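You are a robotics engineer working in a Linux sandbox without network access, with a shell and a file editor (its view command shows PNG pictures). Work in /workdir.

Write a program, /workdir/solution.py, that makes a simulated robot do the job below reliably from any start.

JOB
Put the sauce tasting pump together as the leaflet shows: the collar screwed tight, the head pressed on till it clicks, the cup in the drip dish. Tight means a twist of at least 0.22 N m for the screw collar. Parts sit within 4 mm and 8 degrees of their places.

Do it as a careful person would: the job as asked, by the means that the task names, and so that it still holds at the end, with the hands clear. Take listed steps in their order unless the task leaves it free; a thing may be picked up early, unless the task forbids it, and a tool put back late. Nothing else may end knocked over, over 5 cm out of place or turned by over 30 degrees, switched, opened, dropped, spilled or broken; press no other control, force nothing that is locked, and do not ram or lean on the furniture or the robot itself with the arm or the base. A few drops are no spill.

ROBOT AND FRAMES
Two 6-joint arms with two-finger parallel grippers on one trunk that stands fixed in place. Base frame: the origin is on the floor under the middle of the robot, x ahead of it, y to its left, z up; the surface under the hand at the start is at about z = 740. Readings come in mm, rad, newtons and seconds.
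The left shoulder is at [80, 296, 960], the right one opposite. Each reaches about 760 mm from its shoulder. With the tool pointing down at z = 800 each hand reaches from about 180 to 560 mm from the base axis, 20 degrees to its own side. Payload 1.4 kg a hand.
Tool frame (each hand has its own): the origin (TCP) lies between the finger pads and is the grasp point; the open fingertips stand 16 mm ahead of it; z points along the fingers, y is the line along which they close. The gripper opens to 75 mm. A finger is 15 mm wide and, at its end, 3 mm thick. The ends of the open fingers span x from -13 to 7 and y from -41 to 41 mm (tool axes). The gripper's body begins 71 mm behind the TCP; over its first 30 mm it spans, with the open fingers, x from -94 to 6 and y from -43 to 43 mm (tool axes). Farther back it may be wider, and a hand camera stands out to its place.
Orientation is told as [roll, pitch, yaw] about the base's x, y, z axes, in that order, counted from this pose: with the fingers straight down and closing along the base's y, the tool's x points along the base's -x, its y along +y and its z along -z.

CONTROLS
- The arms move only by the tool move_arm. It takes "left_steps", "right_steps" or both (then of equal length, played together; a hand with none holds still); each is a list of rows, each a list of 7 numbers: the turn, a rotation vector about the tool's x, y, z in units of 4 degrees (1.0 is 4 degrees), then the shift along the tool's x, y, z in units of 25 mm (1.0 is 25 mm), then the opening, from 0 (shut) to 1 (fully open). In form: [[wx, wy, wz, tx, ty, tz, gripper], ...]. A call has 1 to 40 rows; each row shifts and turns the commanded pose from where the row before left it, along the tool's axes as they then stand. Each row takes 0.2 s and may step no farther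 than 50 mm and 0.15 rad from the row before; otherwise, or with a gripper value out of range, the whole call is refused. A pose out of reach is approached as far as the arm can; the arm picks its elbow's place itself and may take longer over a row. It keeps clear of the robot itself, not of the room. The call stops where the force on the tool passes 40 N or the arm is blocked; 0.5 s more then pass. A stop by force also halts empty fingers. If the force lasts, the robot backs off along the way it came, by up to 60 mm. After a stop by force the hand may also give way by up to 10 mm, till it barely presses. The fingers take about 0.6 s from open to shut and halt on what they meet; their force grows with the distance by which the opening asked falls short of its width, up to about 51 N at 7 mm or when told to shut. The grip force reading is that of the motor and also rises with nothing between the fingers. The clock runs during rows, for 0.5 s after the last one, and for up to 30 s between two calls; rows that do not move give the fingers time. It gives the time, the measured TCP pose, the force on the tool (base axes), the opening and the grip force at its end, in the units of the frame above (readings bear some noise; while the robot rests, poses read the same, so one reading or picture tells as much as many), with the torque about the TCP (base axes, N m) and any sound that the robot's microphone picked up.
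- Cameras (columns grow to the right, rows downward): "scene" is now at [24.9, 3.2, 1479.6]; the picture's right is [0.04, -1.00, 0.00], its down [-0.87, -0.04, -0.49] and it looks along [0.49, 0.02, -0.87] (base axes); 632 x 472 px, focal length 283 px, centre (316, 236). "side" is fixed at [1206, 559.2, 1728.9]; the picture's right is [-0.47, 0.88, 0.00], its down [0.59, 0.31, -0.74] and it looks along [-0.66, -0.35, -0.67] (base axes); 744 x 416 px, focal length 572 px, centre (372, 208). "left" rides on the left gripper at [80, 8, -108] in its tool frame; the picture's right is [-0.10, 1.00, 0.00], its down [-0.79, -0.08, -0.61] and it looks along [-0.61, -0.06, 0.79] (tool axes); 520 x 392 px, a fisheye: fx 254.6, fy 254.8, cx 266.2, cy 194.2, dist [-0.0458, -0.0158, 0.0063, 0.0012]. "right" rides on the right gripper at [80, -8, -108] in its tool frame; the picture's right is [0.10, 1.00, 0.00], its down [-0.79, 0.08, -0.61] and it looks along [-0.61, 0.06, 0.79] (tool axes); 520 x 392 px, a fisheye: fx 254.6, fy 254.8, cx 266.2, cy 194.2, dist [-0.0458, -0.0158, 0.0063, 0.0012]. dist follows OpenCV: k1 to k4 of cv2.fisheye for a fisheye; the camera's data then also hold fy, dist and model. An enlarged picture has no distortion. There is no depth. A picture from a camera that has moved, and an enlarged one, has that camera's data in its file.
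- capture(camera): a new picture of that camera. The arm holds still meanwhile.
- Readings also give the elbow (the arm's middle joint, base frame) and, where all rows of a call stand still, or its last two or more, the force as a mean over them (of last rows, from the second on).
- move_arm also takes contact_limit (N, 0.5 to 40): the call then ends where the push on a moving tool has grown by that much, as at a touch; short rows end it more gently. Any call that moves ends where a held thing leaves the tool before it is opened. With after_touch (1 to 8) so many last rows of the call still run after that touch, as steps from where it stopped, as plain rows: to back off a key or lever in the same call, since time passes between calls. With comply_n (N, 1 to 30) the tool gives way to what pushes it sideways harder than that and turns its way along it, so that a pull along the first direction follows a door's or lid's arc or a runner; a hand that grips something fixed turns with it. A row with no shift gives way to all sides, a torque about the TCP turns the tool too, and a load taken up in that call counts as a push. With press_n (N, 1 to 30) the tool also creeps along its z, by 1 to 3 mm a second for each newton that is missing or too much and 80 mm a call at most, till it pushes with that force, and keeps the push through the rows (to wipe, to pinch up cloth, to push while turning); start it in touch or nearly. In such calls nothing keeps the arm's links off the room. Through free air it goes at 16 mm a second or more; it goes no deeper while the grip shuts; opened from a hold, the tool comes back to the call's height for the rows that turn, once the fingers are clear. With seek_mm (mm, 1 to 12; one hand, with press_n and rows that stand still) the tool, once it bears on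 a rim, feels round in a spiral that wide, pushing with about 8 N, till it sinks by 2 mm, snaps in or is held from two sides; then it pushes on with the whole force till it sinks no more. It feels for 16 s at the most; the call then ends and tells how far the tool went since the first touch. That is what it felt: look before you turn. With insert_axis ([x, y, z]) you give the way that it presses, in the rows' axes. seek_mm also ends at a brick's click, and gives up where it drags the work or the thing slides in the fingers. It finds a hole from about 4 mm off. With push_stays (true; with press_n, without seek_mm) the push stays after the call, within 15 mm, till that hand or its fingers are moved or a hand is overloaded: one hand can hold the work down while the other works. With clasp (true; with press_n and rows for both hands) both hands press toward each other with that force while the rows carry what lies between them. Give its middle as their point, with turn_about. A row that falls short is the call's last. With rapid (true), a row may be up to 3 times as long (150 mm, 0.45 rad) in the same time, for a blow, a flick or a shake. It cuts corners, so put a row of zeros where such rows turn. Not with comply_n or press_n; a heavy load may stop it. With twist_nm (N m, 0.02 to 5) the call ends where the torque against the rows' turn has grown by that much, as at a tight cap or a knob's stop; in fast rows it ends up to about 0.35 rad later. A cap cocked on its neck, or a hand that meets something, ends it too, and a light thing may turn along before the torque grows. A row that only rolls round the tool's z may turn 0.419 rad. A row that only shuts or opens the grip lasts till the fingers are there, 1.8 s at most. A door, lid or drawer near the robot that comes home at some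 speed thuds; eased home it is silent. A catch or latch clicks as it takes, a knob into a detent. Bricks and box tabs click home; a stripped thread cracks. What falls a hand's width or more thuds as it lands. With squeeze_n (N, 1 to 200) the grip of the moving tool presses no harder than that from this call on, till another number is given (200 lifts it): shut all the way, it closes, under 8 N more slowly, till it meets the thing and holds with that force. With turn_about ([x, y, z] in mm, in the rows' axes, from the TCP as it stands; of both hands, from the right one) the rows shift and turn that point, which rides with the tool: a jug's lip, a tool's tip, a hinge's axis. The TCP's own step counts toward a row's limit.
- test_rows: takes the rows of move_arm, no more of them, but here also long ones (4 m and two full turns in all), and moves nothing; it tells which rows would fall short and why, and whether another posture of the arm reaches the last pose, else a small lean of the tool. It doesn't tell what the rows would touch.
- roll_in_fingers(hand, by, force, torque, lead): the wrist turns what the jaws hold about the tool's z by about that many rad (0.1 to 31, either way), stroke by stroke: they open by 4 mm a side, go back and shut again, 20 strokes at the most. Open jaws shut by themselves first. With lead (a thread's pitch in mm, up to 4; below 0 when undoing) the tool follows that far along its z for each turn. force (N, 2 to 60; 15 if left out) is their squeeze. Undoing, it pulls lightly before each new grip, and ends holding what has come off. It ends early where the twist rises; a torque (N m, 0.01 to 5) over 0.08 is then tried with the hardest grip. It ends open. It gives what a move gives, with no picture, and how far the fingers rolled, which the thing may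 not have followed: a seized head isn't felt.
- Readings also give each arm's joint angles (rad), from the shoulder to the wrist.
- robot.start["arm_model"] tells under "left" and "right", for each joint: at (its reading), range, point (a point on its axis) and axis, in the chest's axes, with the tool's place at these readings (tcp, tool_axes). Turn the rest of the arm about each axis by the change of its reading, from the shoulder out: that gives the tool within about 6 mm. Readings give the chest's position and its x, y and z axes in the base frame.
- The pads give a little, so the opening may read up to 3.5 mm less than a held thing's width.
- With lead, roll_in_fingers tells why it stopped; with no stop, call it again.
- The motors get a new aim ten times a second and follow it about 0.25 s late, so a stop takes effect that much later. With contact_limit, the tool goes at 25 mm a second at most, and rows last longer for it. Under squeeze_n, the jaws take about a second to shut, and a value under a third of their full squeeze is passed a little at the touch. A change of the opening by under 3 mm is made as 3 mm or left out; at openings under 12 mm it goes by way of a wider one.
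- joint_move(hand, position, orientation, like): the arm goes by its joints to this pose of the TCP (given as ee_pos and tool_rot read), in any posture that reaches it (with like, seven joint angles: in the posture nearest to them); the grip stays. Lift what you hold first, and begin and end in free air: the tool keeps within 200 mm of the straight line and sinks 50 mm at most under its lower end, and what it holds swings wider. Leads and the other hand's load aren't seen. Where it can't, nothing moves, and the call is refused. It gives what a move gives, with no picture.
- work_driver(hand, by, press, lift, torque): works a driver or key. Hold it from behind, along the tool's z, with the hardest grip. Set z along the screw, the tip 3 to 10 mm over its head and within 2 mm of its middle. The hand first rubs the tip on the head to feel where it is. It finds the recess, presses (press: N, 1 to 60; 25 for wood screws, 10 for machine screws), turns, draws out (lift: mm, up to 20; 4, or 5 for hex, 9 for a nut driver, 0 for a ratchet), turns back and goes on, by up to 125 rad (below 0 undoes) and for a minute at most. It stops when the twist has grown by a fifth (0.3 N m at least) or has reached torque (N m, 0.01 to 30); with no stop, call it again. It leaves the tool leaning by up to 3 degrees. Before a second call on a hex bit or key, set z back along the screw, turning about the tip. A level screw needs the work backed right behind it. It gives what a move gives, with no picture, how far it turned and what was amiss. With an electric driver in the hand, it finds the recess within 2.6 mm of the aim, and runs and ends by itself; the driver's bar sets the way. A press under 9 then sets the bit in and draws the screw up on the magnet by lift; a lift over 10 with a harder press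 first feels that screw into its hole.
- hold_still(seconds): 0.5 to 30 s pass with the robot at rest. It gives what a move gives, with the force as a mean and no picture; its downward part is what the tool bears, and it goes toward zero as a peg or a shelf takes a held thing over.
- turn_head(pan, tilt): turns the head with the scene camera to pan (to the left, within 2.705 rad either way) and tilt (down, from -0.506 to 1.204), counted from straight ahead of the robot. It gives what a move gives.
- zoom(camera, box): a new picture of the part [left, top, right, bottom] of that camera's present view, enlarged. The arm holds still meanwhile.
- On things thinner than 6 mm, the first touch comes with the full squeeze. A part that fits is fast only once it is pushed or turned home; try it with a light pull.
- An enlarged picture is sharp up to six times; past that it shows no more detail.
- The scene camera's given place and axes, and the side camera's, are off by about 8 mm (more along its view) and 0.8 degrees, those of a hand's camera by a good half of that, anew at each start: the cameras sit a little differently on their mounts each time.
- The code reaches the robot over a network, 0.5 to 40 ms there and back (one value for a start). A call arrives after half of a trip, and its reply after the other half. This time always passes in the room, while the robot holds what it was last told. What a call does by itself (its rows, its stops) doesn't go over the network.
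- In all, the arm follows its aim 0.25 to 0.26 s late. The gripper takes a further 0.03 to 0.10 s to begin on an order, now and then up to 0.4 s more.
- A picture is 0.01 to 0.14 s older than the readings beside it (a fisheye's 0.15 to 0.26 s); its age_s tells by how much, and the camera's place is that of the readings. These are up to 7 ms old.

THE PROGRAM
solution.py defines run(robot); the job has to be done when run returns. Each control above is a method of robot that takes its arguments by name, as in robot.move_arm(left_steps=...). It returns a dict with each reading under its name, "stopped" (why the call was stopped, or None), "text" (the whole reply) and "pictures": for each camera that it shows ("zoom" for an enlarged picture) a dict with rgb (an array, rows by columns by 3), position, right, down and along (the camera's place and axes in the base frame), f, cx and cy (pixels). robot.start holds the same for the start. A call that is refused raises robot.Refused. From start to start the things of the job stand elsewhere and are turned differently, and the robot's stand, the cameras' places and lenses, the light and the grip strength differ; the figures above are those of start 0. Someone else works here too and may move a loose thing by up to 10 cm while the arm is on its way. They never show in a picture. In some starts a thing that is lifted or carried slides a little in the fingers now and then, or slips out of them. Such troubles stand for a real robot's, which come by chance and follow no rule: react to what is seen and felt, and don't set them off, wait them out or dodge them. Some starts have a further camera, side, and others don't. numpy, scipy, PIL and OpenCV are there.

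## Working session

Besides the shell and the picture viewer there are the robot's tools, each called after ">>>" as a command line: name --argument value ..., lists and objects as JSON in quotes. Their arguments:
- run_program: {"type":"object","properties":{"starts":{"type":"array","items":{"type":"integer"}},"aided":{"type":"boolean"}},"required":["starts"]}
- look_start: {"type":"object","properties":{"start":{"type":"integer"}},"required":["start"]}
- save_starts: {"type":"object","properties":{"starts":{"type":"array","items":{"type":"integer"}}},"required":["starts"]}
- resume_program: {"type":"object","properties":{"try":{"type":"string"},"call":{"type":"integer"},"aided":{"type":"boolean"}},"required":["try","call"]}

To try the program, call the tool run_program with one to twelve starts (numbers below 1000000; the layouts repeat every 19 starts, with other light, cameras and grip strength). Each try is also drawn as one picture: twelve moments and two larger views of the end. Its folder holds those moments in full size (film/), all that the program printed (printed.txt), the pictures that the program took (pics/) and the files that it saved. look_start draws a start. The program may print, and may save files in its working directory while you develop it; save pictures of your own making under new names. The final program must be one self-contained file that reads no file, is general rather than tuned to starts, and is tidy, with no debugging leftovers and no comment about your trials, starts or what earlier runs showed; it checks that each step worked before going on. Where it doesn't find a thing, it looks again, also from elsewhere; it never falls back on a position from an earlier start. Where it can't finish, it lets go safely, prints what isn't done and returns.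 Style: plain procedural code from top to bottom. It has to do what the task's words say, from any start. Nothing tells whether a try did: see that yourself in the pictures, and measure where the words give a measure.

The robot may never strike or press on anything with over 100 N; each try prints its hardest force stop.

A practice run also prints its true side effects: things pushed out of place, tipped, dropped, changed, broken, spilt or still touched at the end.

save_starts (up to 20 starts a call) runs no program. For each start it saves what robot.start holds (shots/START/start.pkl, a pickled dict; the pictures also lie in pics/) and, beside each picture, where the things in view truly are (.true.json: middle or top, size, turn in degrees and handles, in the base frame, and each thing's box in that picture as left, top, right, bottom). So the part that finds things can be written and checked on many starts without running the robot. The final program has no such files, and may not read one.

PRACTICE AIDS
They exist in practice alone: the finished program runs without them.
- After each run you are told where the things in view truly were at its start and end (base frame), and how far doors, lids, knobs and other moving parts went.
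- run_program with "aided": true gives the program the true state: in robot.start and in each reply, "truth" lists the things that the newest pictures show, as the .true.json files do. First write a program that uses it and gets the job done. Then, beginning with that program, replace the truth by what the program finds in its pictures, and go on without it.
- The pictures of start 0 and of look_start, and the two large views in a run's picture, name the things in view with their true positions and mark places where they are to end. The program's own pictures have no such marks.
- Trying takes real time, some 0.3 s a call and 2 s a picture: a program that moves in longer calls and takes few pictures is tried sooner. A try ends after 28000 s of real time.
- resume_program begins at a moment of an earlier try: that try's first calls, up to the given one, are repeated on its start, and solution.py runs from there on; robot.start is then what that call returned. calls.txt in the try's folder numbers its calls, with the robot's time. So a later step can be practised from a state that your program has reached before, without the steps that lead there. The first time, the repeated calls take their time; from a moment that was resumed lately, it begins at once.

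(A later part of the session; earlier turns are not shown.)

```bash
cd /workdir; ls; ls src runs; wc -l src/*.py; cat src/a_geom.py src/b_shapes.py
```

```text
cal.pkl
cal2.pkl
cal3.pkl
cal4.pkl
dev
m.png
m2.png
m3.png
mont.py
off.py
parts4.pkl
pics
runs
shots
shp.py
solution.py
src
start0
t.py
truth19.json
runs:
001_start0
003_start0
004_start0
005_start0
005_start14
006_start18
006_start4
007_start11
007_start4
008_start0
008_start11
008_start14
008_start4
008_start7
008_start9
009_start0
009_start4
010_start0
010_start4
011_start20
011_start21
011_start22
011_start24
011_start25
011_start26
011_start27
011_start28
011_start29

src:
a_geom.py
b_shapes.py
c_vision.py
d_arm.py
y_collect.py
z_debug.py
  223 src/a_geom.py
   36 src/b_shapes.py
  166 src/c_vision.py
  381 src/d_arm.py
   32 src/y_collect.py
   37 src/z_debug.py
  875 total
"""Puts the sauce tasting pump together in the leaflet's order.

Things are found by laying the outlines of their known shapes on the edges in the pictures.
Poses are 4 x 4 matrices in the base frame, in mm. A part's own z axis points up when it is fitted.
"""
from types import SimpleNamespace as Record

import cv2
import numpy as np
from scipy.optimize import least_squares
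from scipy.sparse.csgraph import shortest_path
from scipy.spatial.distance import cdist
from scipy.spatial.transform import Rotation

TABLE = 740.0
DEG = np.pi / 180
EYE = np.eye(4)
UP = np.array([0.0, 0.0, 1.0])
SIDE = {"left": 1, "right": -1}
OTHER = {"left": "right", "right": "left"}
state = Record()
rng = np.random.default_rng(0)
inv = np.linalg.inv
norm = np.linalg.norm


class Trouble(Exception):
    """A step did not work out."""


# ---------------------------------------------------------------- poses

def shift(x=0.0, y=0.0, z=0.0):
    xyz = np.stack(np.broadcast_arrays(x, y, z), -1)
    T = np.tile(EYE, xyz.shape[:-1] + (1, 1))
    T[..., :3, 3] = xyz
    return T


def spin(axis, angle):
    i, j = ("xyz".index(axis) + 1) % 3, ("xyz".index(axis) + 2) % 3
    T = np.tile(EYE, np.shape(angle) + (1, 1))
    T[..., i, i] = T[..., j, j] = np.cos(angle)
    T[..., j, i] = np.sin(angle)
    T[..., i, j] = -np.sin(angle)
    return T


def unit(v):
    return v / (norm(v, axis=-1, keepdims=True) + 1e-12)


def axes(position, x, z):
    """The pose at a position whose z axis is z and whose x axis is the nearest to x."""
    z = unit(np.asarray(z, float))
    y = unit(np.cross(z, x))
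    T = np.tile(EYE, y.shape[:-1] + (1, 1))
    T[..., :3, :] = np.stack(np.broadcast_arrays(np.cross(y, z), y, z, position), -1)
    return T


def carry(T, points):
    return np.asarray(points, float) @ np.swapaxes(T[..., :3, :3], -1, -2) + T[..., None, :3, 3]


def spot(T, x=0.0, y=0.0, z=0.0):
    return T[..., :3, :3] @ [x, y, z] + T[..., :3, 3]


def nudged(T, motion):
    """T turned about its own origin and shifted by motion = (rotation vector, shift), in base axes."""
    out = T.copy()
    out[:3, :3] = cv2.Rodrigues(np.array(motion[:3], float))[0] @ T[:3, :3]
    out[:3, 3] += motion[3:]
    return out


def motion_between(A, B):
    R = B[:3, :3] @ A[:3, :3].T
    sine = (R - R.T)[[2, 0, 1], [1, 2, 0]] / 2
    return np.concatenate([unit(sine) * np.arctan2(norm(sine), (np.trace(R) - 1) / 2), B[:3, 3] - A[:3, 3]])


def spread(lean, turn, across, height):
    """How uncertain a pose is: degrees about the level axes and the vertical, mm sideways and up."""
    return np.array([lean * DEG, lean * DEG, turn * DEG, across, across, height])


# ---------------------------------------------------------------- shapes

def sections(rows):
    """Rows of (z, radius) or (z, half length, half width, corner radius[, middle x, middle y])."""
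    return np.array([(r[0], r[1], r[1], r[1], 0, 0) if len(r) == 2 else (*r, 0, 0)[:6] for r in rows], float)


def solid(outer, inner=(), at=EYE, soft=()):
    """A body lofted through its sections, less a hollow. Sections listed as soft show no edge."""
    return Record(kind="solid", outer=sections(outer), inner=sections(inner), at=at, soft=soft)


def wire(points, radius):
    return Record(kind="wire", line=np.array(points, float), radius=radius)


def block(x, y, z):
    """A box from the given ranges of x, y and z."""
    half, middle = (np.ptp(x) / 2, np.ptp(y) / 2), (np.mean(x), np.mean(y))
    return solid([(height, *half, 0.2, *middle) for height in z])


def peg(x, y, radius, height, bore=0.0):
    hollow = [(9, bore), (height, bore)] if bore else ()
    return solid([(8, radius), (height, radius)], hollow, shift(x, y))


def hulls(shape):
    """Upright rounded boxes that enclose a shape: (pose, half sizes, corner radius)."""
    out = []
    for piece in shape:
        if piece.kind == "ball":
            out.append((EYE, np.full(3, piece.radius), piece.radius))
        elif piece.kind == "wire":
            for a, b in zip(piece.line, piece.line[1:]):
                half = np.array([piece.radius, piece.radius, norm(b - a) / 2 + piece.radius / 2])
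                out.append((axes((a + b) / 2, [0.1, 1, 0], b - a), half, piece.radius))
        else:
            for a, b in zip(piece.outer, piece.outer[1:]):
                wide = a if a[1] > b[1] else b
                if b[0] - a[0] > 0.1:
                    middle = shift(wide[4], wide[5], (a[0] + b[0]) / 2)
                    out.append((piece.at @ middle, np.array([*wide[1:3], (b[0] - a[0]) / 2]), wide[3]))
    return out


def hull_distance(T, half, corner, points):
    local = np.abs((points - T[:3, 3]) @ T[:3, :3])
    dx, dy, dz = local[..., 0] - half[0] + corner, local[..., 1] - half[1] + corner, local[..., 2] - half[2]
    flat = np.hypot(np.maximum(dx, 0), np.maximum(dy, 0)) + np.minimum(np.maximum(dx, dy), 0) - corner
    return np.hypot(np.maximum(flat, 0), np.maximum(dz, 0)) + np.minimum(np.maximum(flat, dz), 0)


def within(loft, points):
    a, b, r, x, y = (np.interp(points[:, 2], loft[:, 0], loft[:, k]) for k in range(1, 6))
    dx, dy = np.maximum(np.abs(points[:, 0] - x) - a + r, 0), np.maximum(np.abs(points[:, 1] - y) - b + r, 0)
    return (points[:, 2] >= loft[0, 0]) & (points[:, 2] <= loft[-1, 0]) & (dx * dx + dy * dy <= r * r)


def inside(shape, points):
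    hit = np.zeros(points.shape[:-1], bool)
    for piece in shape:
        if piece.kind == "solid":
            local, loft = (points - piece.at[:3, 3]) @ piece.at[:3, :3], piece.outer
            wide = (loft[:, 1:3] + np.abs(loft[:, 4:])).max(0)
            near = (local[..., 2] >= loft[0, 0]) & (local[..., 2] <= loft[-1, 0])
            near &= (np.abs(local[..., 0]) <= wide[0]) & (np.abs(local[..., 1]) <= wide[1])
            if near.any():
                near[near] = within(loft, local[near])
                if len(piece.inner):
                    near[near] = ~within(piece.inner, local[near])
                hit |= near
    return hit


ANGLES = np.concatenate([np.linspace(0, np.pi / 2, 25) + k * np.pi / 2 for k in range(4)])
QUADRANTS = np.repeat([[1, 1], [-1, 1], [-1, -1], [1, -1]], 25, axis=0)
RADIAL = np.stack([np.cos(ANGLES), np.sin(ANGLES), 0 * ANGLES], 1)
RAY_STEPS = np.concatenate([np.arange(0.8, 6, 0.8), np.arange(6, 40, 1.5), np.arange(40, 130, 3.0)])[:, None]


def ring(z, a, b, corner, x, y):
    return np.column_stack([QUADRANTS * [a - corner, b - corner] + [x, y], 0 * ANGLES + z]) + corner * RADIAL


def resample(line, step, least=1):
    arc = np.r_[0, np.cumsum(norm(np.diff(line[:, :3], axis=0), axis=1))]
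    count = max(least, int(arc[-1] / step))
    where = (np.arange(count) + 0.5) * arc[-1] / count
    return np.stack([np.interp(where, arc, column) for column in line.T], 1)


def solid_edges(piece, eye, step):
    """Rows of (point, tangent, outward normal) along a solid's rims and along its outline for this eye."""
    eye, out = (eye - piece.at[:3, 3]) @ piece.at[:3, :3], []
    for loft, sign in ((piece.outer, 1), (piece.inner, -1)):
        rings = [ring(*row) for row in loft]
        for k, points in enumerate(rings):
            if sign * (k + 1) not in piece.soft:
                rim = resample(np.column_stack([np.vstack([points, points[:1]]), np.r_[ANGLES, 2 * np.pi]]), step, 8)
                normal = np.stack([np.cos(rim[:, 3]), np.sin(rim[:, 3]), 0 * rim[:, 3]], 1)
                out.append(np.stack([rim[:, :3], np.cross(UP, normal), sign * normal], 1))
        for low, high in zip(rings, rings[1:]):
            normals = np.cross(np.cross(UP, RADIAL), high - low)
            facing = (normals * (eye - low)).sum(1)
            flips = (facing[:-1] * facing[1:] < 0) & (np.arange(99) % 25 != 24) & (high[0, 2] - low[0, 2] > 0.3)
            for i in np.flatnonzero(flips):
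                share = facing[i] / (facing[i] - facing[i + 1])
                ends = np.array([r[i] + share * (r[i + 1] - r[i]) for r in (low, high)])
                line = resample(ends, step)
                out.append(np.stack(np.broadcast_arrays(line, unit(ends[1] - ends[0]), sign * unit(normals[i])), 1))
    out = np.vstack(out) @ piece.at[:3, :3].T
    out[:, 0] += piece.at[:3, 3]
    return out


def contour(shape, eye, step):
    """Points and tangents of the edges that an eye at this place, in the shape's frame, can see."""
    out = []
    for piece in shape:
        if piece.kind == "solid":
            out.append(solid_edges(piece, eye, step))
        elif piece.kind == "ball":
            normal = unit(resample(RADIAL, step / piece.radius, 16)) @ axes(0, [1, 0.1, 0], eye)[:3, :3].T
            out.append(np.stack([piece.radius * normal, np.cross(unit(eye), normal), normal], 1))
        else:
            line = resample(np.hstack([piece.line, np.gradient(piece.line, axis=0)]), step)
            tangent = unit(line[:, 3:])
            normal = unit(np.cross(tangent, eye - line[:, :3]))
            out += [np.stack([line[:, :3] + k * piece.radius * normal, tangent, k * normal], 1) for k in (1, -1)]
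    points, tangents, normals = np.vstack(out).transpose(1, 0, 2)
    seen = ~inside(shape, (points + 0.15 * normals)[:, None] + unit(eye - points)[:, None] * RAY_STEPS).any(1)
    return points[seen], tangents[seen]


COIL = np.linspace(0, 8, 240)
SHAPES = {
    "jar": [solid([(0, 28, 28, 7.5), (81.6, 28, 28, 7.5), (85.5, 20.9), (105, 20.9)], [(85.5, 18.3), (105, 18.3)])],
    "barrel": [solid([(0, 4), (45, 4), (51, 13.5), (97, 13.5), (97.01, 20.5), (100, 20.5), (100.01, 13.5), (112, 13.5)],
                     [(54, 11), (112, 11)], soft=(-1,))],
    "ball": [Record(kind="ball", radius=6.0)],
    "spring": [wire(np.stack([8.1 * np.cos(2 * np.pi * COIL), 8.1 * np.sin(2 * np.pi * COIL),
                              np.interp(COIL, [0, 1, 7, 8], [0.9, 3, 33, 35.1])], 1), 0.9)],
    "piston": [solid([(0, 10), (14.5, 10), (14.51, 5.5), (65, 5.5), (67, 4.5)], soft=(4,))],
    "collar": [solid([(0, 25.6), (15.9, 25.6), (15.91, 16), (29, 16)], [(26, 6.2), (29, 6.2)], soft=(-1,))],
    "head": [solid([(0, 10.2), (24.5, 10.2), (24.51, 18), (27, 19.2), (29.5, 19.2), (32, 17.3)], soft=(2, 4, 5)),
             wire([(12, 0, 18.4), (67, 0, 16.6)], 4), wire([(71.7, 0, 12), (71.7, 0, 2)], 4)],
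    "dish": [solid([(0, 28.7, 24.8, 5), (16, 29.9, 25.9, 5)], [(2.5, 26.5, 22.6, 2), (16, 27.7, 23.8, 2)])],
    "cup": [solid([(0, 15), (36, 22)], [(1, 14.2), (36, 21.2)], soft=(-2,))],
    "stand": [block((-110.5, 44.5), (-75, 75), (0, 9.2)),
              solid([(9.2, 32.5, 32.5, 0.2), (40, 32.5, 32.5, 0.2)], [(9.2, 30, 30, 0.2), (40, 30, 30, 0.2)]),
              solid([(9.2, 29.7, 33.7, 0.2), (14.2, 29.7, 33.7, 0.2)], [(9.2, 28, 32, 0.2), (14.2, 28, 32, 0.2)],
                    shift(-73)),
              solid([(0, 10.1, 29.6, 0.2)], at=shift(-32.8, 0, 25.2) @ spin("y", -90 * DEG))],
    "board": [solid([(0, 85, 115, 3), (8, 85, 115, 3)]), peg(40, 75, 11, 54, 4.5), peg(40, 0, 17, 16, 12),
              peg(45, -75, 5, 18), peg(-45, 75, 5, 22), peg(-45, 0, 7, 20, 3)],
    "leaflet": [solid([(0, 1, 210, 0.2), (280, 1, 210, 0.2)], at=spin("y", 20 * DEG))],
}
HULLS = {name: hulls(shape) for name, shape in SHAPES.items()}
HULLS["spring"] = hulls([solid([(0, 9), (36, 9)])])
FINGER = np.array([(-55, -90, 25), (-30, -39, 15.3), (-11.5, -26, 7.6), (0, -19, 5.6), (8, -12.25, 4.2),
                   (13, -7.7, 3.3), (15.7, -5, 2.8)])
FINGER_BACK = 5.6


def finger_shapes(opening):
    """Both fingers in the tool frame; FINGER lists height, slanted edge and thickness."""
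    return [solid([(z, (FINGER_BACK - x) / 2, thick / 2, 0.1, (FINGER_BACK + x) / 2, side * (opening + thick) / 2)
                   for z, x, thick in FINGER], soft=range(len(FINGER))) for side in (1, -1)]
```

```bash
cd /workdir; cat src/c_vision.py
```

```text
# ---------------------------------------------------------------- edges in pictures

BINS = 12


def make_view(picture, camera_pose):
    """A picture with its sharp edges (soft shadows are played down) and their strength by direction."""
    image = np.sqrt(picture["rgb"].astype(np.float32) + 4)
    (gx, gy), (wide_x, wide_y) = ([cv2.Sobel(cv2.GaussianBlur(image, (0, 0), blur), -1, k, 1 - k, scale=1 / 8)
                                   for k in (1, 0)] for blur in (0.8, 2.8))
    energy = (gx * gx + gy * gy).mean(2)
    sharp = 1.5 * np.clip(1 - np.sqrt((wide_x ** 2 + wide_y ** 2).mean(2) / (energy + 1e-6)), 0, 1)
    gain = sharp[..., None] / max(0.17, 3.5 * float(np.sqrt(np.percentile(energy, 35))))
    gx, gy = gx * gain, gy * gain
    xx, xy, yy = (gx * gx).mean(2), (gx * gy).mean(2), (gy * gy).mean(2)
    layers = []
    for angle in np.arange(BINS) * np.pi / BINS:
        c, s = float(np.cos(angle)), float(np.sin(angle))
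        along = np.maximum(xx * c * c + 2 * xy * c * s + yy * s * s, 0)
        layer = np.tanh(np.maximum(np.sqrt(along) - np.sqrt(np.maximum(xx + yy - along, 0)), 0))
        layers.append(cv2.GaussianBlur(cv2.dilate(layer, np.ones((3, 3))), (0, 0), 1.0))
    return Record(T=camera_pose, f=picture["f"], middle=np.array([picture["cx"], picture["cy"]]) - 0.5,
                  size=np.array(image.shape[1::-1]), rgb=picture["rgb"], gx=gx, gy=gy, layers=np.array(layers),
                  blockers={})


def project(view, points):
    local = (points - view.T[:3, 3]) @ view.T[:3, :3]
    return view.middle + view.f * local[..., :2] / np.maximum(local[..., 2:], 1)


def in_frame(view, pixels, border=3):
    return ((pixels > border) & (pixels < view.size - 1 - border)).all(-1)


def sample(image, pixels):
    pixels = pixels.astype(np.float32)
    return cv2.remap(image, pixels[..., 0], pixels[..., 1], cv2.INTER_LINEAR)


def shape_of(name):
    return finger_shapes(state.width[name]) if name in SIDE else SHAPES[name]


def visible_edges(view, name, T, spacing=5):
    """The contour of a thing at T, in its own frame, without what other things hide or the frame cuts off."""
    eye = spot(inv(T) @ view.T)
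    points, tangents = contour(shape_of(name), eye, spacing * norm(eye) / view.f)
    world = carry(T, points)
    seen = in_frame(view, project(view, world))
    rays = world[:, None] + unit(spot(view.T) - world)[:, None] * RAY_STEPS
    for other, (shape, pose) in view.blockers.items():
        if other != name:
            seen[seen] = ~inside(shape, (rays[seen] - pose[:3, 3]) @ pose[:3, :3]).any(1)
    return points[seen], tangents[seen], seen.mean()


def pixels_and_normals(view, T, points, tangents):
    pixels = project(view, carry(T, points))
    return pixels, unit(project(view, carry(T, points + 0.1 * tangents)) - pixels)[:, ::-1] * [-1, 1]


def direction_bins(normals):
    return np.round(np.arctan2(normals[:, 1], normals[:, 0]) * BINS / np.pi).astype(int) % BINS


def pixel_gradient(view, points):
    """How the pixels of these points change with their position: an array of 2 x 3 matrices."""
    local = (points - view.T[:3, 3]) @ view.T[:3, :3]
    rows = view.T[:3, :2].T - (local[:, :2] / local[:, 2:])[..., None] * view.T[:3, 2]
    return rows * (view.f / local[:, 2])[:, None, None]


def slide_onto_edges(view, T, edges, sigma, reach):
    """T shifted, by up to reach mm across the view, to where its edges match best, and that match."""
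    every = len(edges[0]) // 120 + 1
    points, tangents = edges[0][::every], edges[1][::every]
    pixels, normals = pixels_and_normals(view, T, points, tangents)
    middle = carry(T, points).mean(0, keepdims=True)
    span = int(reach * view.f / norm(middle - spot(view.T))) + 1
    score = np.zeros((2 * span + 1, 2 * span + 1), np.float32)
    for (u, v), k in zip(np.round(pixels).astype(int) - span, direction_bins(normals)):
        window = view.layers[k, max(v, 0):max(v + 2 * span + 1, 0), max(u, 0):max(u + 2 * span + 1, 0)]
        score[max(-v, 0):max(-v, 0) + window.shape[0], max(-u, 0):max(-u, 0) + window.shape[1]] += window
    goal = project(view, middle)[0] + np.unravel_index(score.argmax(), score.shape)[::-1] - span
    move = np.zeros(3)
    for _ in range(3):
        gradient = pixel_gradient(view, middle + move)[0] * sigma[3:]
        move += sigma[3:] * (np.linalg.pinv(gradient) @ (goal - project(view, middle + move)[0]))
    return shift(*move) @ T, score.max() / len(points)


def settle_on_edges(view, name, T, prior, sigma, widths=(4, 3, 2, 2, 1.3, 1, 1)):
    """Moves a thing from T till its edges lie on those of the picture.

    Returns the pose, the share of its edges that match, and what the picture alone says about the pose:
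    rows whose product with (motion from T, 1) is the misfit.
    """
    for stage, width in enumerate(widths):
        if stage % 4 == 0:
            points, tangents, share = visible_edges(view, name, T)
        if len(points) < 12:
            return Record(T=T, quality=0.0, share=0.0, rows=np.zeros((6, 7)), view=view, name=name)
        pixels, normals = pixels_and_normals(view, T, points, tangents)
        steps = np.arange(-np.ceil(2.5 * width) - 1, np.ceil(2.5 * width) + 1.1, 0.5)
        probes = pixels[:, None] + normals[:, None] * steps[:, None]
        gx, gy, (nx, ny) = sample(view.gx, probes), sample(view.gy, probes), normals.T[..., None, None]
        across, along = (np.sqrt((g * g).mean(-1)) for g in (gx * nx + gy * ny, gx * ny - gy * nx))
        edge = np.maximum(across - along, 0)
        peak = (edge[:, 1:-1] >= edge[:, :-2]) & (edge[:, 1:-1] > edge[:, 2:])
        best = np.argmax(peak * np.tanh(edge[:, 1:-1] / 2.4) * np.exp(-steps[1:-1] ** 2 / (2 * width ** 2)), 1)
        before, top, after = (edge[np.arange(len(edge)), best + k] for k in range(3))
        miss = -steps[best + 1] - 0.25 * np.clip((before - after) / np.minimum(before - 2 * top + after, -1e-6), -1, 1)
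        strength = np.tanh(top) ** 2 * peak[np.arange(len(edge)), best]
        world = carry(T, points)
        pull = np.einsum("ni,nij->nj", normals, pixel_gradient(view, world))
        zoom = ((pixels - pixels.mean(0)) * normals).sum(1) * 0.1 / norm(world.std(0))
        J = np.column_stack([zoom, np.cross(world - spot(T), pull), pull])
        scale, drift, left = np.r_[1, sigma], np.r_[0, motion_between(prior, T)], miss
        for _ in range(4):
            weight = 0.5 * strength / (1 + (left / (0.6 * width)) ** 2) ** 2
            step = -np.linalg.solve(J.T @ (J * weight[:, None]) + np.diag(scale ** -2.0),
                                    J.T @ (weight * miss) + drift / scale ** 2)
            left = miss + J @ step
        T = nudged(T, step[1:])
    rows = np.column_stack([J, miss + J[:, 1:] @ step[1:]]) * np.sqrt(weight)[:, None]
    rows = np.linalg.qr(np.vstack([rows, np.eye(8)[0]]), mode="r")[1:7, 1:]
    quality = float((strength * np.exp(-left ** 2 / 3)).mean())
    return Record(T=T, quality=quality, share=share, rows=rows, view=view, name=name)


def sight(view, name, T, sigma, reach, variants=(), tries=3):
    """The best fit of a thing that is expected at T, starting from T and from these motions of it."""
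    edges = visible_edges(view, name, T)
    if len(edges[0]) < 12:
        return settle_on_edges(view, name, T, T, sigma)
    starts = [slide_onto_edges(view, nudged(T, motion), edges, sigma, reach) for motion in [np.zeros(6), *variants]]
    starts.sort(key=lambda start: -start[1])
    return max((settle_on_edges(view, name, start, T, sigma) for start, _ in starts[:tries]), key=lambda s: s.quality)


def misfit(sighting, camera_pose, T):
    """How badly a thing at T, seen from this camera pose, agrees with a sighting."""
    return sighting.rows @ np.r_[motion_between(sighting.T, sighting.view.T @ inv(camera_pose) @ T), 1]


def fuse(sightings, priors):
    """The poses that best explain several sightings, given priors {name: (pose, sigma)}.

    Each camera may be a little off its reckoned place, so things in one picture are placed by one another.
    """
    views = list({id(s.view): s.view for s in sightings}.values())
    guesses = [*priors.values(), *((view.T, spread(0.3, 0.3, 1.2, 1.2)) for view in views)]
    keys = [*priors, *map(id, views)]

    def poses(x):
        return {key: nudged(T, sigma * step) for key, (T, sigma), step in zip(keys, guesses, x.reshape(-1, 6))}

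    def residuals(x):
        now = poses(x)
        return np.concatenate([x, *(misfit(s, now[id(s.view)], now[s.name]) for s in sightings)])

    found = poses(least_squares(residuals, np.zeros(6 * len(keys)), method="lm", max_nfev=30 * len(keys) + 30).x)
    return {name: found[name] for name in priors}
```

```bash
cd /workdir; cat src/d_arm.py
```

```text
# ---------------------------------------------------------------- the arms

LOWEST = np.array([-2.58, -1.535, 0.33, -1.536, 0.035, -2.059])
HIGHEST = np.array([3.0, 2.059, 3.054, 1.536, 3.107, 2.059])
PARKED = np.array([-0.5, -0.1, 1.55, 1.2, np.pi / 2, 0.0])
FLANGE = spin("y", 90 * DEG) @ shift(44, 0, 166.3)
DOWN = spin("y", np.pi)
CAMERA = {hand: axes([80, 7.8 * s, -108.2], [-0.098 * s, 0.995, 0], [-0.609, -0.06 * s, 0.791])
          for hand, s in SIDE.items()}
ERROR_SIZES = np.r_[[0.05] * 6, [0.01] * 5, [0.008] * 3, 3, 3, 8]


def links(hand, q):
    """Frames at joints 2 to 6 and of the tool, for one set of joint angles or many."""
    s, q = SIDE[hand], np.moveaxis(q, -1, 0)
    upper = shift(60, 300 * s, 960) @ spin("z", -s * q[0]) @ shift(20) @ spin("y", q[1])
    fore = upper @ shift(z=264) @ spin("y", q[2] - np.pi / 2)
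    wrist = fore @ shift(245, 0, 60) @ spin("y", q[3])
    swivel = wrist @ shift(74) @ spin("z", s * (q[4] - np.pi / 2))
    roll = swivel @ spin("x", -s * q[5])
    return upper, fore, wrist, swivel, roll, roll @ FLANGE


def solve_joints(hand, T):
    """Joint angles for tool poses; an elbow angle of zero marks a pose that is too far."""
    s, roll = SIDE[hand], T @ inv(FLANGE)
    x, y, z = np.moveaxis(spot(roll) - [60, 300 * s, 960], -1, 0)
    heading = np.arctan2(y, x)
    M = spin("z", -heading) @ roll
    pitch = np.arctan2(-M[..., 2, 0], M[..., 0, 0])
    out, up, fore = np.hypot(x, y) - 20 - 74 * np.cos(pitch), z + 74 * np.sin(pitch), np.hypot(245, 60)
    bend = np.arccos(np.clip((out ** 2 + up ** 2 - 264 ** 2 - fore ** 2) / (2 * 264 * fore), -1, 1))
    shoulder = np.pi / 2 - np.arctan2(up, out) - np.arctan2(fore * np.sin(bend), 264 + fore * np.cos(bend))
    elbow = (bend + np.arctan2(60, 245)) * (bend > 0)
    return np.stack([-s * heading, shoulder, elbow, pitch - shoulder - elbow + np.pi / 2,
                     np.pi / 2 + s * np.arcsin(np.clip(M[..., 1, 0], -1, 1)),
                     -s * np.arctan2(-M[..., 1, 2], M[..., 1, 1])], -1)


def joint_error(hand, q, errors=None):
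    """True less read joint angles: a fixed offset, and a sag that grows with the weight on each joint."""
    errors, s = state.errors[hand] if errors is None else errors, SIDE[hand]
    upper, fore, wrist, swivel, roll, tool = links(hand, q)
    masses = [(1.2, spot(upper, z=132)), (1.0, spot(fore, 122, 0, 30)), (0.4, spot(swivel)),
              (0.35, spot(swivel, 30)), (0.6, spot(tool, -35, 0, -85))]
    hinges = [(upper, 1, 1), (fore, 1, 1), (wrist, 1, 1), (swivel, 2, s), (roll, 0, -s)]
    loads = [sign * (np.cross(sum(m * (p - spot(T)) for m, p in masses[k:]), -0.00981 * UP) * T[..., :3, axis]).sum(-1)
             for k, (T, axis, sign) in enumerate(hinges)]
    return errors[:6] + np.stack([0 * loads[0], *loads], -1) * np.r_[0, errors[6:11]]


def read_joints(hand):
    return np.delete(state.reply[hand + "_joint angles"], 2)


def joints_now(hand):
    return read_joints(hand) + joint_error(hand, read_joints(hand))


def as_read(hand, q):
    return q - joint_error(hand, q - joint_error(hand, q))


def tool_now(hand):
    return links(hand, joints_now(hand))[-1]


def camera_mount(hand, errors=None):
    return CAMERA[hand] @ nudged(EYE, (state.errors[hand] if errors is None else errors)[11:])


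def joint_slack(hand, q):
    """How far, in rad, these true joint angles are from the nearest stop."""
    read = q - joint_error(hand, q)
    return np.minimum(np.minimum(read - LOWEST, HIGHEST - read).min(-1), q[..., 2] - LOWEST[2])


# ---------------------------------------------------------------- keeping clear

HAND_BALLS = np.array(
    [(x, y, -80, 23) for x in (-78, -44, -10) for y in (-29, 0, 29)] + [(-44, 0, z, 35) for z in (-110, -138)]
    + [(x, 0, -112, 11) for x in (0, 20, 40, 60)] + [(80, 0, -108, 26)], float)
LINK_BALLS = [np.array(balls, float) for balls in (
    [(0, 0, 180, 55), (0, 0, 264, 60)],
    [(60, 0, 55, 55), (120, 0, 60, 48), (180, 0, 60, 48), (245, 0, 60, 50)],
    [(74, 0, 0, 46), (74, 0, 45, 46), (37, 0, 15, 46)])]
HAND_SHAPE = [block((-94, 6), (-43, 43), (-101, -57)), solid([(-170, 30), (-101, 30)], at=shift(-44)),
              block((66, 94), (-22, 22), (-122, -94)), block((-20, 66), (-10, 10), (-118, -104))]


def hand_balls(opening):
    """Balls (x, y, z, radius) that fill the gripper, in the tool frame."""
    rows = []
    for z in (14.3, 9, 3, -4, -12, -22, -34, -48):
        edge, radius = np.interp(z, FINGER[:, 0], FINGER[:, 1]), np.interp(z, FINGER[:, 0], FINGER[:, 2]) / 2
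        places = np.linspace(edge + radius, FINGER_BACK - radius, 4 if z < 0 else 3)
        rows += [(x, side * (opening / 2 + radius), z, radius) for x in places for side in (1, -1)]
    return np.vstack([rows, HAND_BALLS])


def part_balls(name, T):
    """Balls that fill a part at T."""
    rows = []
    for pose, half, corner in HULLS[name]:
        radius = norm(half[:2] - corner) + corner
        heights = np.linspace(-half[2], half[2], int(2 * half[2] / max(radius, 6)) + 2) * 0.8
        if radius < 15:
            rows += [(*spot(T @ pose, z=z), radius) for z in heights]
        else:
            rims = [ring(z, *(half[:2] - 4), max(corner - 4, 0), 0, 0)[::6] for z in heights]
            rows += [(*point, 5) for point in carry(T @ pose, np.vstack(rims))]
    return np.array(rows)


def arm_balls(hand, q, balls):
    """Centres and radii of the balls that fill an arm, with these balls riding on its tool."""
    frames = links(hand, q)
    centres = [carry(T, b[:, :3]) for T, b in zip((*frames[:3], frames[-1]), (*LINK_BALLS, balls))]
    return np.concatenate(centres, -2), np.concatenate([b[:, 3] for b in (*LINK_BALLS, balls)])


def riding_balls(hand):
    """The gripper's balls as it stands, and those of what it holds."""
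    held = [part_balls(name, grasp) for name, (holder, grasp) in state.held.items() if holder == hand]
    return np.vstack([hand_balls(state.width[hand]), *held])


def obstacles(skip=(), moved=None):
    """Hulls of the furniture, the robot's trunk and the known things, some skipped or taken as moved."""
    known = {**state.poses, **(moved or {})}
    out = hulls([block((-300, 158), (-435, 435), (795, 862)), solid([(860, 45), (1560, 45)])])
    out += [(shift(60, 300 * s, 925), np.array([55, 55, 65.0]), 55) for s in (1, -1)]
    if "stand" in known:
        room = [block((290, 900), (-900, 700), (0, 350)), block((-900, 900), (-900, -680), (0, 900))]
        out += [(known["stand"] @ T, half, corner) for T, half, corner in hulls(room)]
    return out + [(T @ pose, half, corner) for name, T in known.items() if name not in skip
                  for pose, half, corner in HULLS[name]]


def distance_to(boxes, centres, radii, horizon=60.0):
    """The least distance between each set of balls and these hulls, counted up to the horizon."""
    least = np.full(centres.shape[:-2], horizon)
    flat, each = centres.reshape(-1, 3), np.broadcast_to(radii, centres.shape[:-1]).ravel()
    for T, half, corner in boxes:
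        extent = np.abs(T[:3, :3]) @ half + horizon
        near = np.flatnonzero(np.abs(flat[:, 2] - T[2, 3]) < extent[2] + each)
        near = near[(np.abs(flat[near, :2] - T[:2, 3]) < extent[:2] + each[near, None]).all(1)]
        np.minimum.at(least.reshape(-1), near // len(radii), hull_distance(T, half, corner, flat[near]) - each[near])
    return least


def clearance(hand, q, balls, boxes, other_q=None):
    """How far the arm stays from the table, these hulls and the other arm, for each set of joint angles."""
    centres, radii = arm_balls(hand, q, balls)
    least = np.minimum(distance_to(boxes, centres, radii), (centres[..., 2] - radii).min(-1) - TABLE)
    other = OTHER[hand]
    theirs, sizes = arm_balls(other, joints_now(other) if other_q is None else other_q, riding_balls(other))
    apart = cdist(centres.reshape(-1, 3), theirs[sizes > 4]) - sizes[sizes > 4]
    return np.minimum(least, (apart.min(1).reshape(centres.shape[:-1]) - radii).min(-1) - 10)


# ---------------------------------------------------------------- moving

def command(name, **arguments):
    try:
        state.reply = getattr(state.robot, name)(**arguments)
    except state.robot.Refused as refusal:
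        raise Trouble(f"the robot refused a call: {refusal}")
    for hand in SIDE:
        state.width[hand] = state.reply[hand + "_opening"]
    return state.reply


def play(hand, angles, **options):
    """Sends the arm through these joint angles, as read, from the first; tells why it stopped, if it did."""
    poses = links(hand, np.array(angles))[-1]
    steps = inv(poses[:-1]) @ poses[1:]
    turns = Rotation.from_matrix(steps[:, :3, :3]).as_rotvec() / (4 * DEG)
    rows = np.column_stack([turns, steps[:, :3, 3] / 25, np.full(len(steps), state.grip[hand])])
    for first in range(0, len(rows), 40):
        if command("move_arm", **{hand + "_steps": rows[first:first + 40].tolist()}, **options)["stopped"]:
            break
    return state.reply["stopped"]


def eased(count):
    """Shares of a move after each of its rows, starting and ending gently."""
    pace = np.minimum(np.minimum(np.arange(count), np.arange(count)[::-1]) + 1, 3)
    return np.r_[0, np.cumsum(pace)] / pace.sum()


def sweep(hand, goal):
    """Goes to these true joint angles along a straight line in joint space."""
    start, end = read_joints(hand), as_read(hand, goal)
    poses = links(hand, np.linspace(start, end, 21))[-1]
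    pace = np.abs([norm(motion_between(A, B).reshape(2, 3), axis=1) for A, B in zip(poses, poses[1:])]).max(0)
    count = int(20 * max(pace[0] / 0.13, pace[1] / 38)) + 3
    if play(hand, start + eased(count)[:, None] * (end - start)):
        raise Trouble(f"the {hand} arm was stopped on its way")


def slide(hand, T, pace=12.0, **options):
    """Takes the tool to T along a straight line, by up to pace mm a row."""
    here = tool_now(hand)
    motion = motion_between(here, T)
    count = int(max(norm(motion[3:]) / pace, norm(motion[:3]) / 0.1) * 1.3) + 1
    angles = as_read(hand, solve_joints(hand, np.array([nudged(here, motion * share) for share in eased(count)])))
    return play(hand, angles, **options)


def reach(hand, T, within_mm=0.7, pace=12.0):
    """Slides the tool to T and takes up what the soft joints leave."""
    for _ in range(7):
        if slide(hand, T, pace):
            raise Trouble(f"the {hand} hand met something")
        if norm(spot(tool_now(hand)) - spot(T)) < within_mm:
            break


def route(hand, goal, margin=30.0):
    """Joint angles to pass through, clear of everything known: the shortest way over random stations."""
    start, balls, boxes = joints_now(hand), riding_balls(hand), obstacles()
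    ends = clearance(hand, np.array([start, goal]), balls, boxes)
    for count, scatter in ((0, 0), (120, 0.25), (250, 0.5), (400, 0.8)):
        extra = start + rng.random((count, 1)) * (goal - start) + rng.normal(0, scatter, (count, 6))
        nodes = np.vstack([start, goal, extra, PARKED])
        good = (joint_slack(hand, nodes) > 0.05) & (clearance(hand, nodes, balls, boxes) > margin)
        good &= np.abs(nodes[:, 4] - np.pi / 2) < 1.3
        nodes = np.vstack([nodes[:2], nodes[2:][good[2:]]])
        weights = [1.5, 1.5, 1.2, 0.8, 0.6, 0.4]
        lengths, cleared = cdist(nodes * weights, nodes * weights) + 0.1, set()
        for _ in range(1 + count):
            before = shortest_path(lengths, indices=1, return_predecessors=True)[1]
            way = [0]
            while way[-1] != 1 and before[0] >= 0:
                way.append(before[way[-1]])
            legs = [leg for leg in zip(way, way[1:]) if leg not in cleared]
            if before[0] < 0:
                break
            if not legs:
                return nodes[way[1:]]
            a, b = legs[0]
            line = np.linspace(nodes[a], nodes[b], int(lengths[a, b] / 0.05) + 3)
            from_ends = cdist(spot(links(hand, line)[-1]), spot(links(hand, nodes[:2])[-1]))
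            needed = np.minimum(margin, (np.minimum(ends, 0.6 * ends) - 1 + 0.15 * from_ends).min(1))
            if (clearance(hand, line, balls, boxes) > needed).all():
                cleared.add((a, b))
            else:
                lengths[a, b] = lengths[b, a] = 0
    raise Trouble(f"there is no clear way for the {hand} arm")


def travel(hand, goal, margin=30.0):
    if np.abs(joints_now(hand) - goal).max() > 0.03:
        for station in route(hand, goal, margin):
            sweep(hand, station)


def set_fingers(hand, opening, squeeze=200):
    """Opens the fingers to so many mm, or shuts them with a squeeze of so many newtons."""
    state.grip[hand] = min(opening / 75, 1.0)
    command("move_arm", **{hand + "_steps": [[0] * 6 + [state.grip[hand]]] * 3}, squeeze_n=squeeze)


# ---------------------------------------------------------------- looking

def camera_now(camera):
    return state.scene if camera == "scene" else tool_now(camera) @ camera_mount(camera)


def photograph(camera, point, radius):
    """An enlarged view of the ball with this radius about a point."""
    lens = state.robot.start["pictures"][camera]
    if camera != "scene":
        command("hold_still", seconds=0.5)
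    local = spot(inv(camera_now(camera)), *point)
    if camera == "scene":
        middle, half = lens["f"] * local[:2] / local[2], lens["f"] * radius / local[2] * np.array([4 / 3, 1])
    else:
        angle = np.arctan2(norm(local[:2]), local[2])
        bent = angle * (1 + np.polyval([*lens["dist"][::-1], 0], angle ** 2))
        middle, half = lens["f"] * bent * unit(local[:2]), np.full(2, lens["f"] * radius / norm(local))
    size = np.array(lens["rgb"].shape[1::-1])
    half = np.minimum(half * max(1, size[0] / 12 / half[0]), size / 2)
    middle = np.clip(middle + [lens["cx"], lens["cy"]], half, size - half)
    box = np.round(np.r_[middle - half, middle + half]).astype(int).tolist()
    view = make_view(state.robot.zoom(camera=camera, box=box)["pictures"]["zoom"], camera_now(camera))
    for name, T in state.poses.items():
        view.blockers[name] = (SHAPES[name], T)
    for name, (hand, grasp) in state.held.items():
        view.blockers[name] = (SHAPES[name], tool_now(hand) @ grasp)
    for hand in SIDE:
        view.blockers[hand] = (finger_shapes(state.width[hand]) + HAND_SHAPE * (hand != camera), tool_now(hand))
    return view


def viewpoints(hand, point, direction, distance, scatter, margin=30.0, other_q=None, count=700):
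    """Clear joint angles from which the hand's camera sees a point about along a direction, over its fingers.

    Returns them with the true direction and distance of each view.
    """
    looks = unit(unit(np.asarray(direction, float)) + rng.normal(0, scatter, (count, 3)))
    ranges = distance * rng.uniform(1, 1.35, count)
    cameras = axes(point - looks * ranges[:, None], rng.normal(size=(count, 3)), looks)
    q = solve_joints(hand, cameras @ spin("x", -rng.uniform(20, 27, count) * DEG) @ inv(camera_mount(hand)))
    good = (joint_slack(hand, q) > 0.08) & (np.abs(q[:, 4] - np.pi / 2) < 1.1)
    good[good] = clearance(hand, q[good], riding_balls(hand), obstacles(), other_q) > margin
    sight_lines = point - looks[good, None] * (ranges[good, None] * np.linspace(0.25, 1, 16))[..., None]
    good[good] = distance_to(obstacles(PARTS), sight_lines, np.zeros(16)) > 15
    return q[good], looks[good], ranges[good]


def look_from(hand, point, direction, distance, margin=30.0):
    """Brings a hand's camera to where it looks at a point as nearly along a direction as it can."""
    for scatter in (0.15, 0.3, 0.6):
        q, looks, ranges = viewpoints(hand, point, direction, distance, scatter, margin)
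        if len(q):
            cost = 3 * norm(looks - unit(np.asarray(direction, float)), axis=1) + ranges / distance
            return travel(hand, q[np.argmin(cost + 0.15 * norm(q - joints_now(hand), axis=1))], margin)
    raise Trouble(f"the {hand} camera cannot get a view")


# ---------------------------------------------------------------- calibrating

def fit_arm_errors(stand_views, finger_views, stand_guess):
    """Finds joint errors, camera mounts and the stand's place from sightings of the stand and the fingers."""
    def unpack(x):
        errors = dict(zip(SIDE, x[3:].reshape(2, -1) * ERROR_SIZES))
        return errors, nudged(stand_guess, np.array([0, 0, x[0] * DEG, 15 * x[1], 15 * x[2], 0]))

    def residuals(x):
        errors, stand = unpack(x)
        out = [x] + [0.3 * misfit(s, camera_mount(hand, errors[hand]), EYE) for hand, s in finger_views]
        for hand, read, s in stand_views:
            camera = links(hand, read + joint_error(hand, read, errors[hand]))[-1] @ camera_mount(hand, errors[hand])
            seen, reckoned = (inv(C) @ T @ shift(-30, 0, 15) for C, T in ((s.view.T, s.T), (camera, stand)))
            out.append(motion_between(seen, reckoned) / [0.3 * DEG, 0.3 * DEG, 0.2 * DEG, 0.6, 0.6, 1.0])
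        return np.concatenate(out)

    start = np.r_[0, 0, 0, np.ravel([state.errors[hand] / ERROR_SIZES for hand in SIDE])]
    best = least_squares(residuals, start, loss="soft_l1", f_scale=2.5, max_nfev=12)
    state.errors, state.poses["stand"] = unpack(best.x)


def sight_fingers(hand):
    view = photograph(hand, spot(tool_now(hand)), state.width[hand] / 2 + 24)
    view.T, view.blockers = camera_mount(hand), {}
    nearer = [np.r_[0, 0, 0, view.T[:3, 2] * depth] for depth in np.arange(-24, 17, 3)]
    return sight(view, hand, EYE, spread(0.7, 0.7, 8, 8), 14, nearer)


def calibrate():
    """Each hand looks at its own fingers, and at the stand from several sides."""
    stand_views, finger_views, guess = [], [], state.poses["stand"]
    for hand, s in SIDE.items():
        count = 0
        for x, y in ((0.3, -0.2), (0, 0.25), (0.5, -0.1), (0.1, -0.55), (-0.1, 0), (0.45, -0.45), (0.3, 0.2)) * 2:
            middle = spot(state.poses["stand"], -30, 0, 15)
            look_from(hand, middle, (x, s * y, -1), 260 if count else 300, 30 if count else 55)
            if count < 2:
                set_fingers(hand, (75, 30)[count])
                fingers = sight_fingers(hand)
                finger_views += [(hand, fingers)] * (fingers.quality > 0.5)
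                set_fingers(hand, 75)
            view, T = photograph(hand, middle, 120 if count else 150), state.poses["stand"]
            ray = middle - spot(view.T)
            size = 1.0 if count < 2 else 0.3
            variants = [motion_between(T, nudged(shift(*middle), size * np.r_[unit(ray) * a * DEG, ray * b])
                                       @ shift(*-middle) @ T) for a in (-6, -3, 0, 3, 6) for b in (-0.07, 0, 0.07)]
            seen = sight(view, "stand", T, spread(4, 4, 20, 20), 55 * size, variants, 4)
            if seen.quality > 0.55:
                stand_views.append((hand, read_joints(hand), seen))
                fit_arm_errors(stand_views, finger_views, guess)
                count += 1
            if count == 7:
                break
        if count < 4:
            raise Trouble(f"the {hand} camera does not make out the stand")
        travel(hand, PARKED)
```

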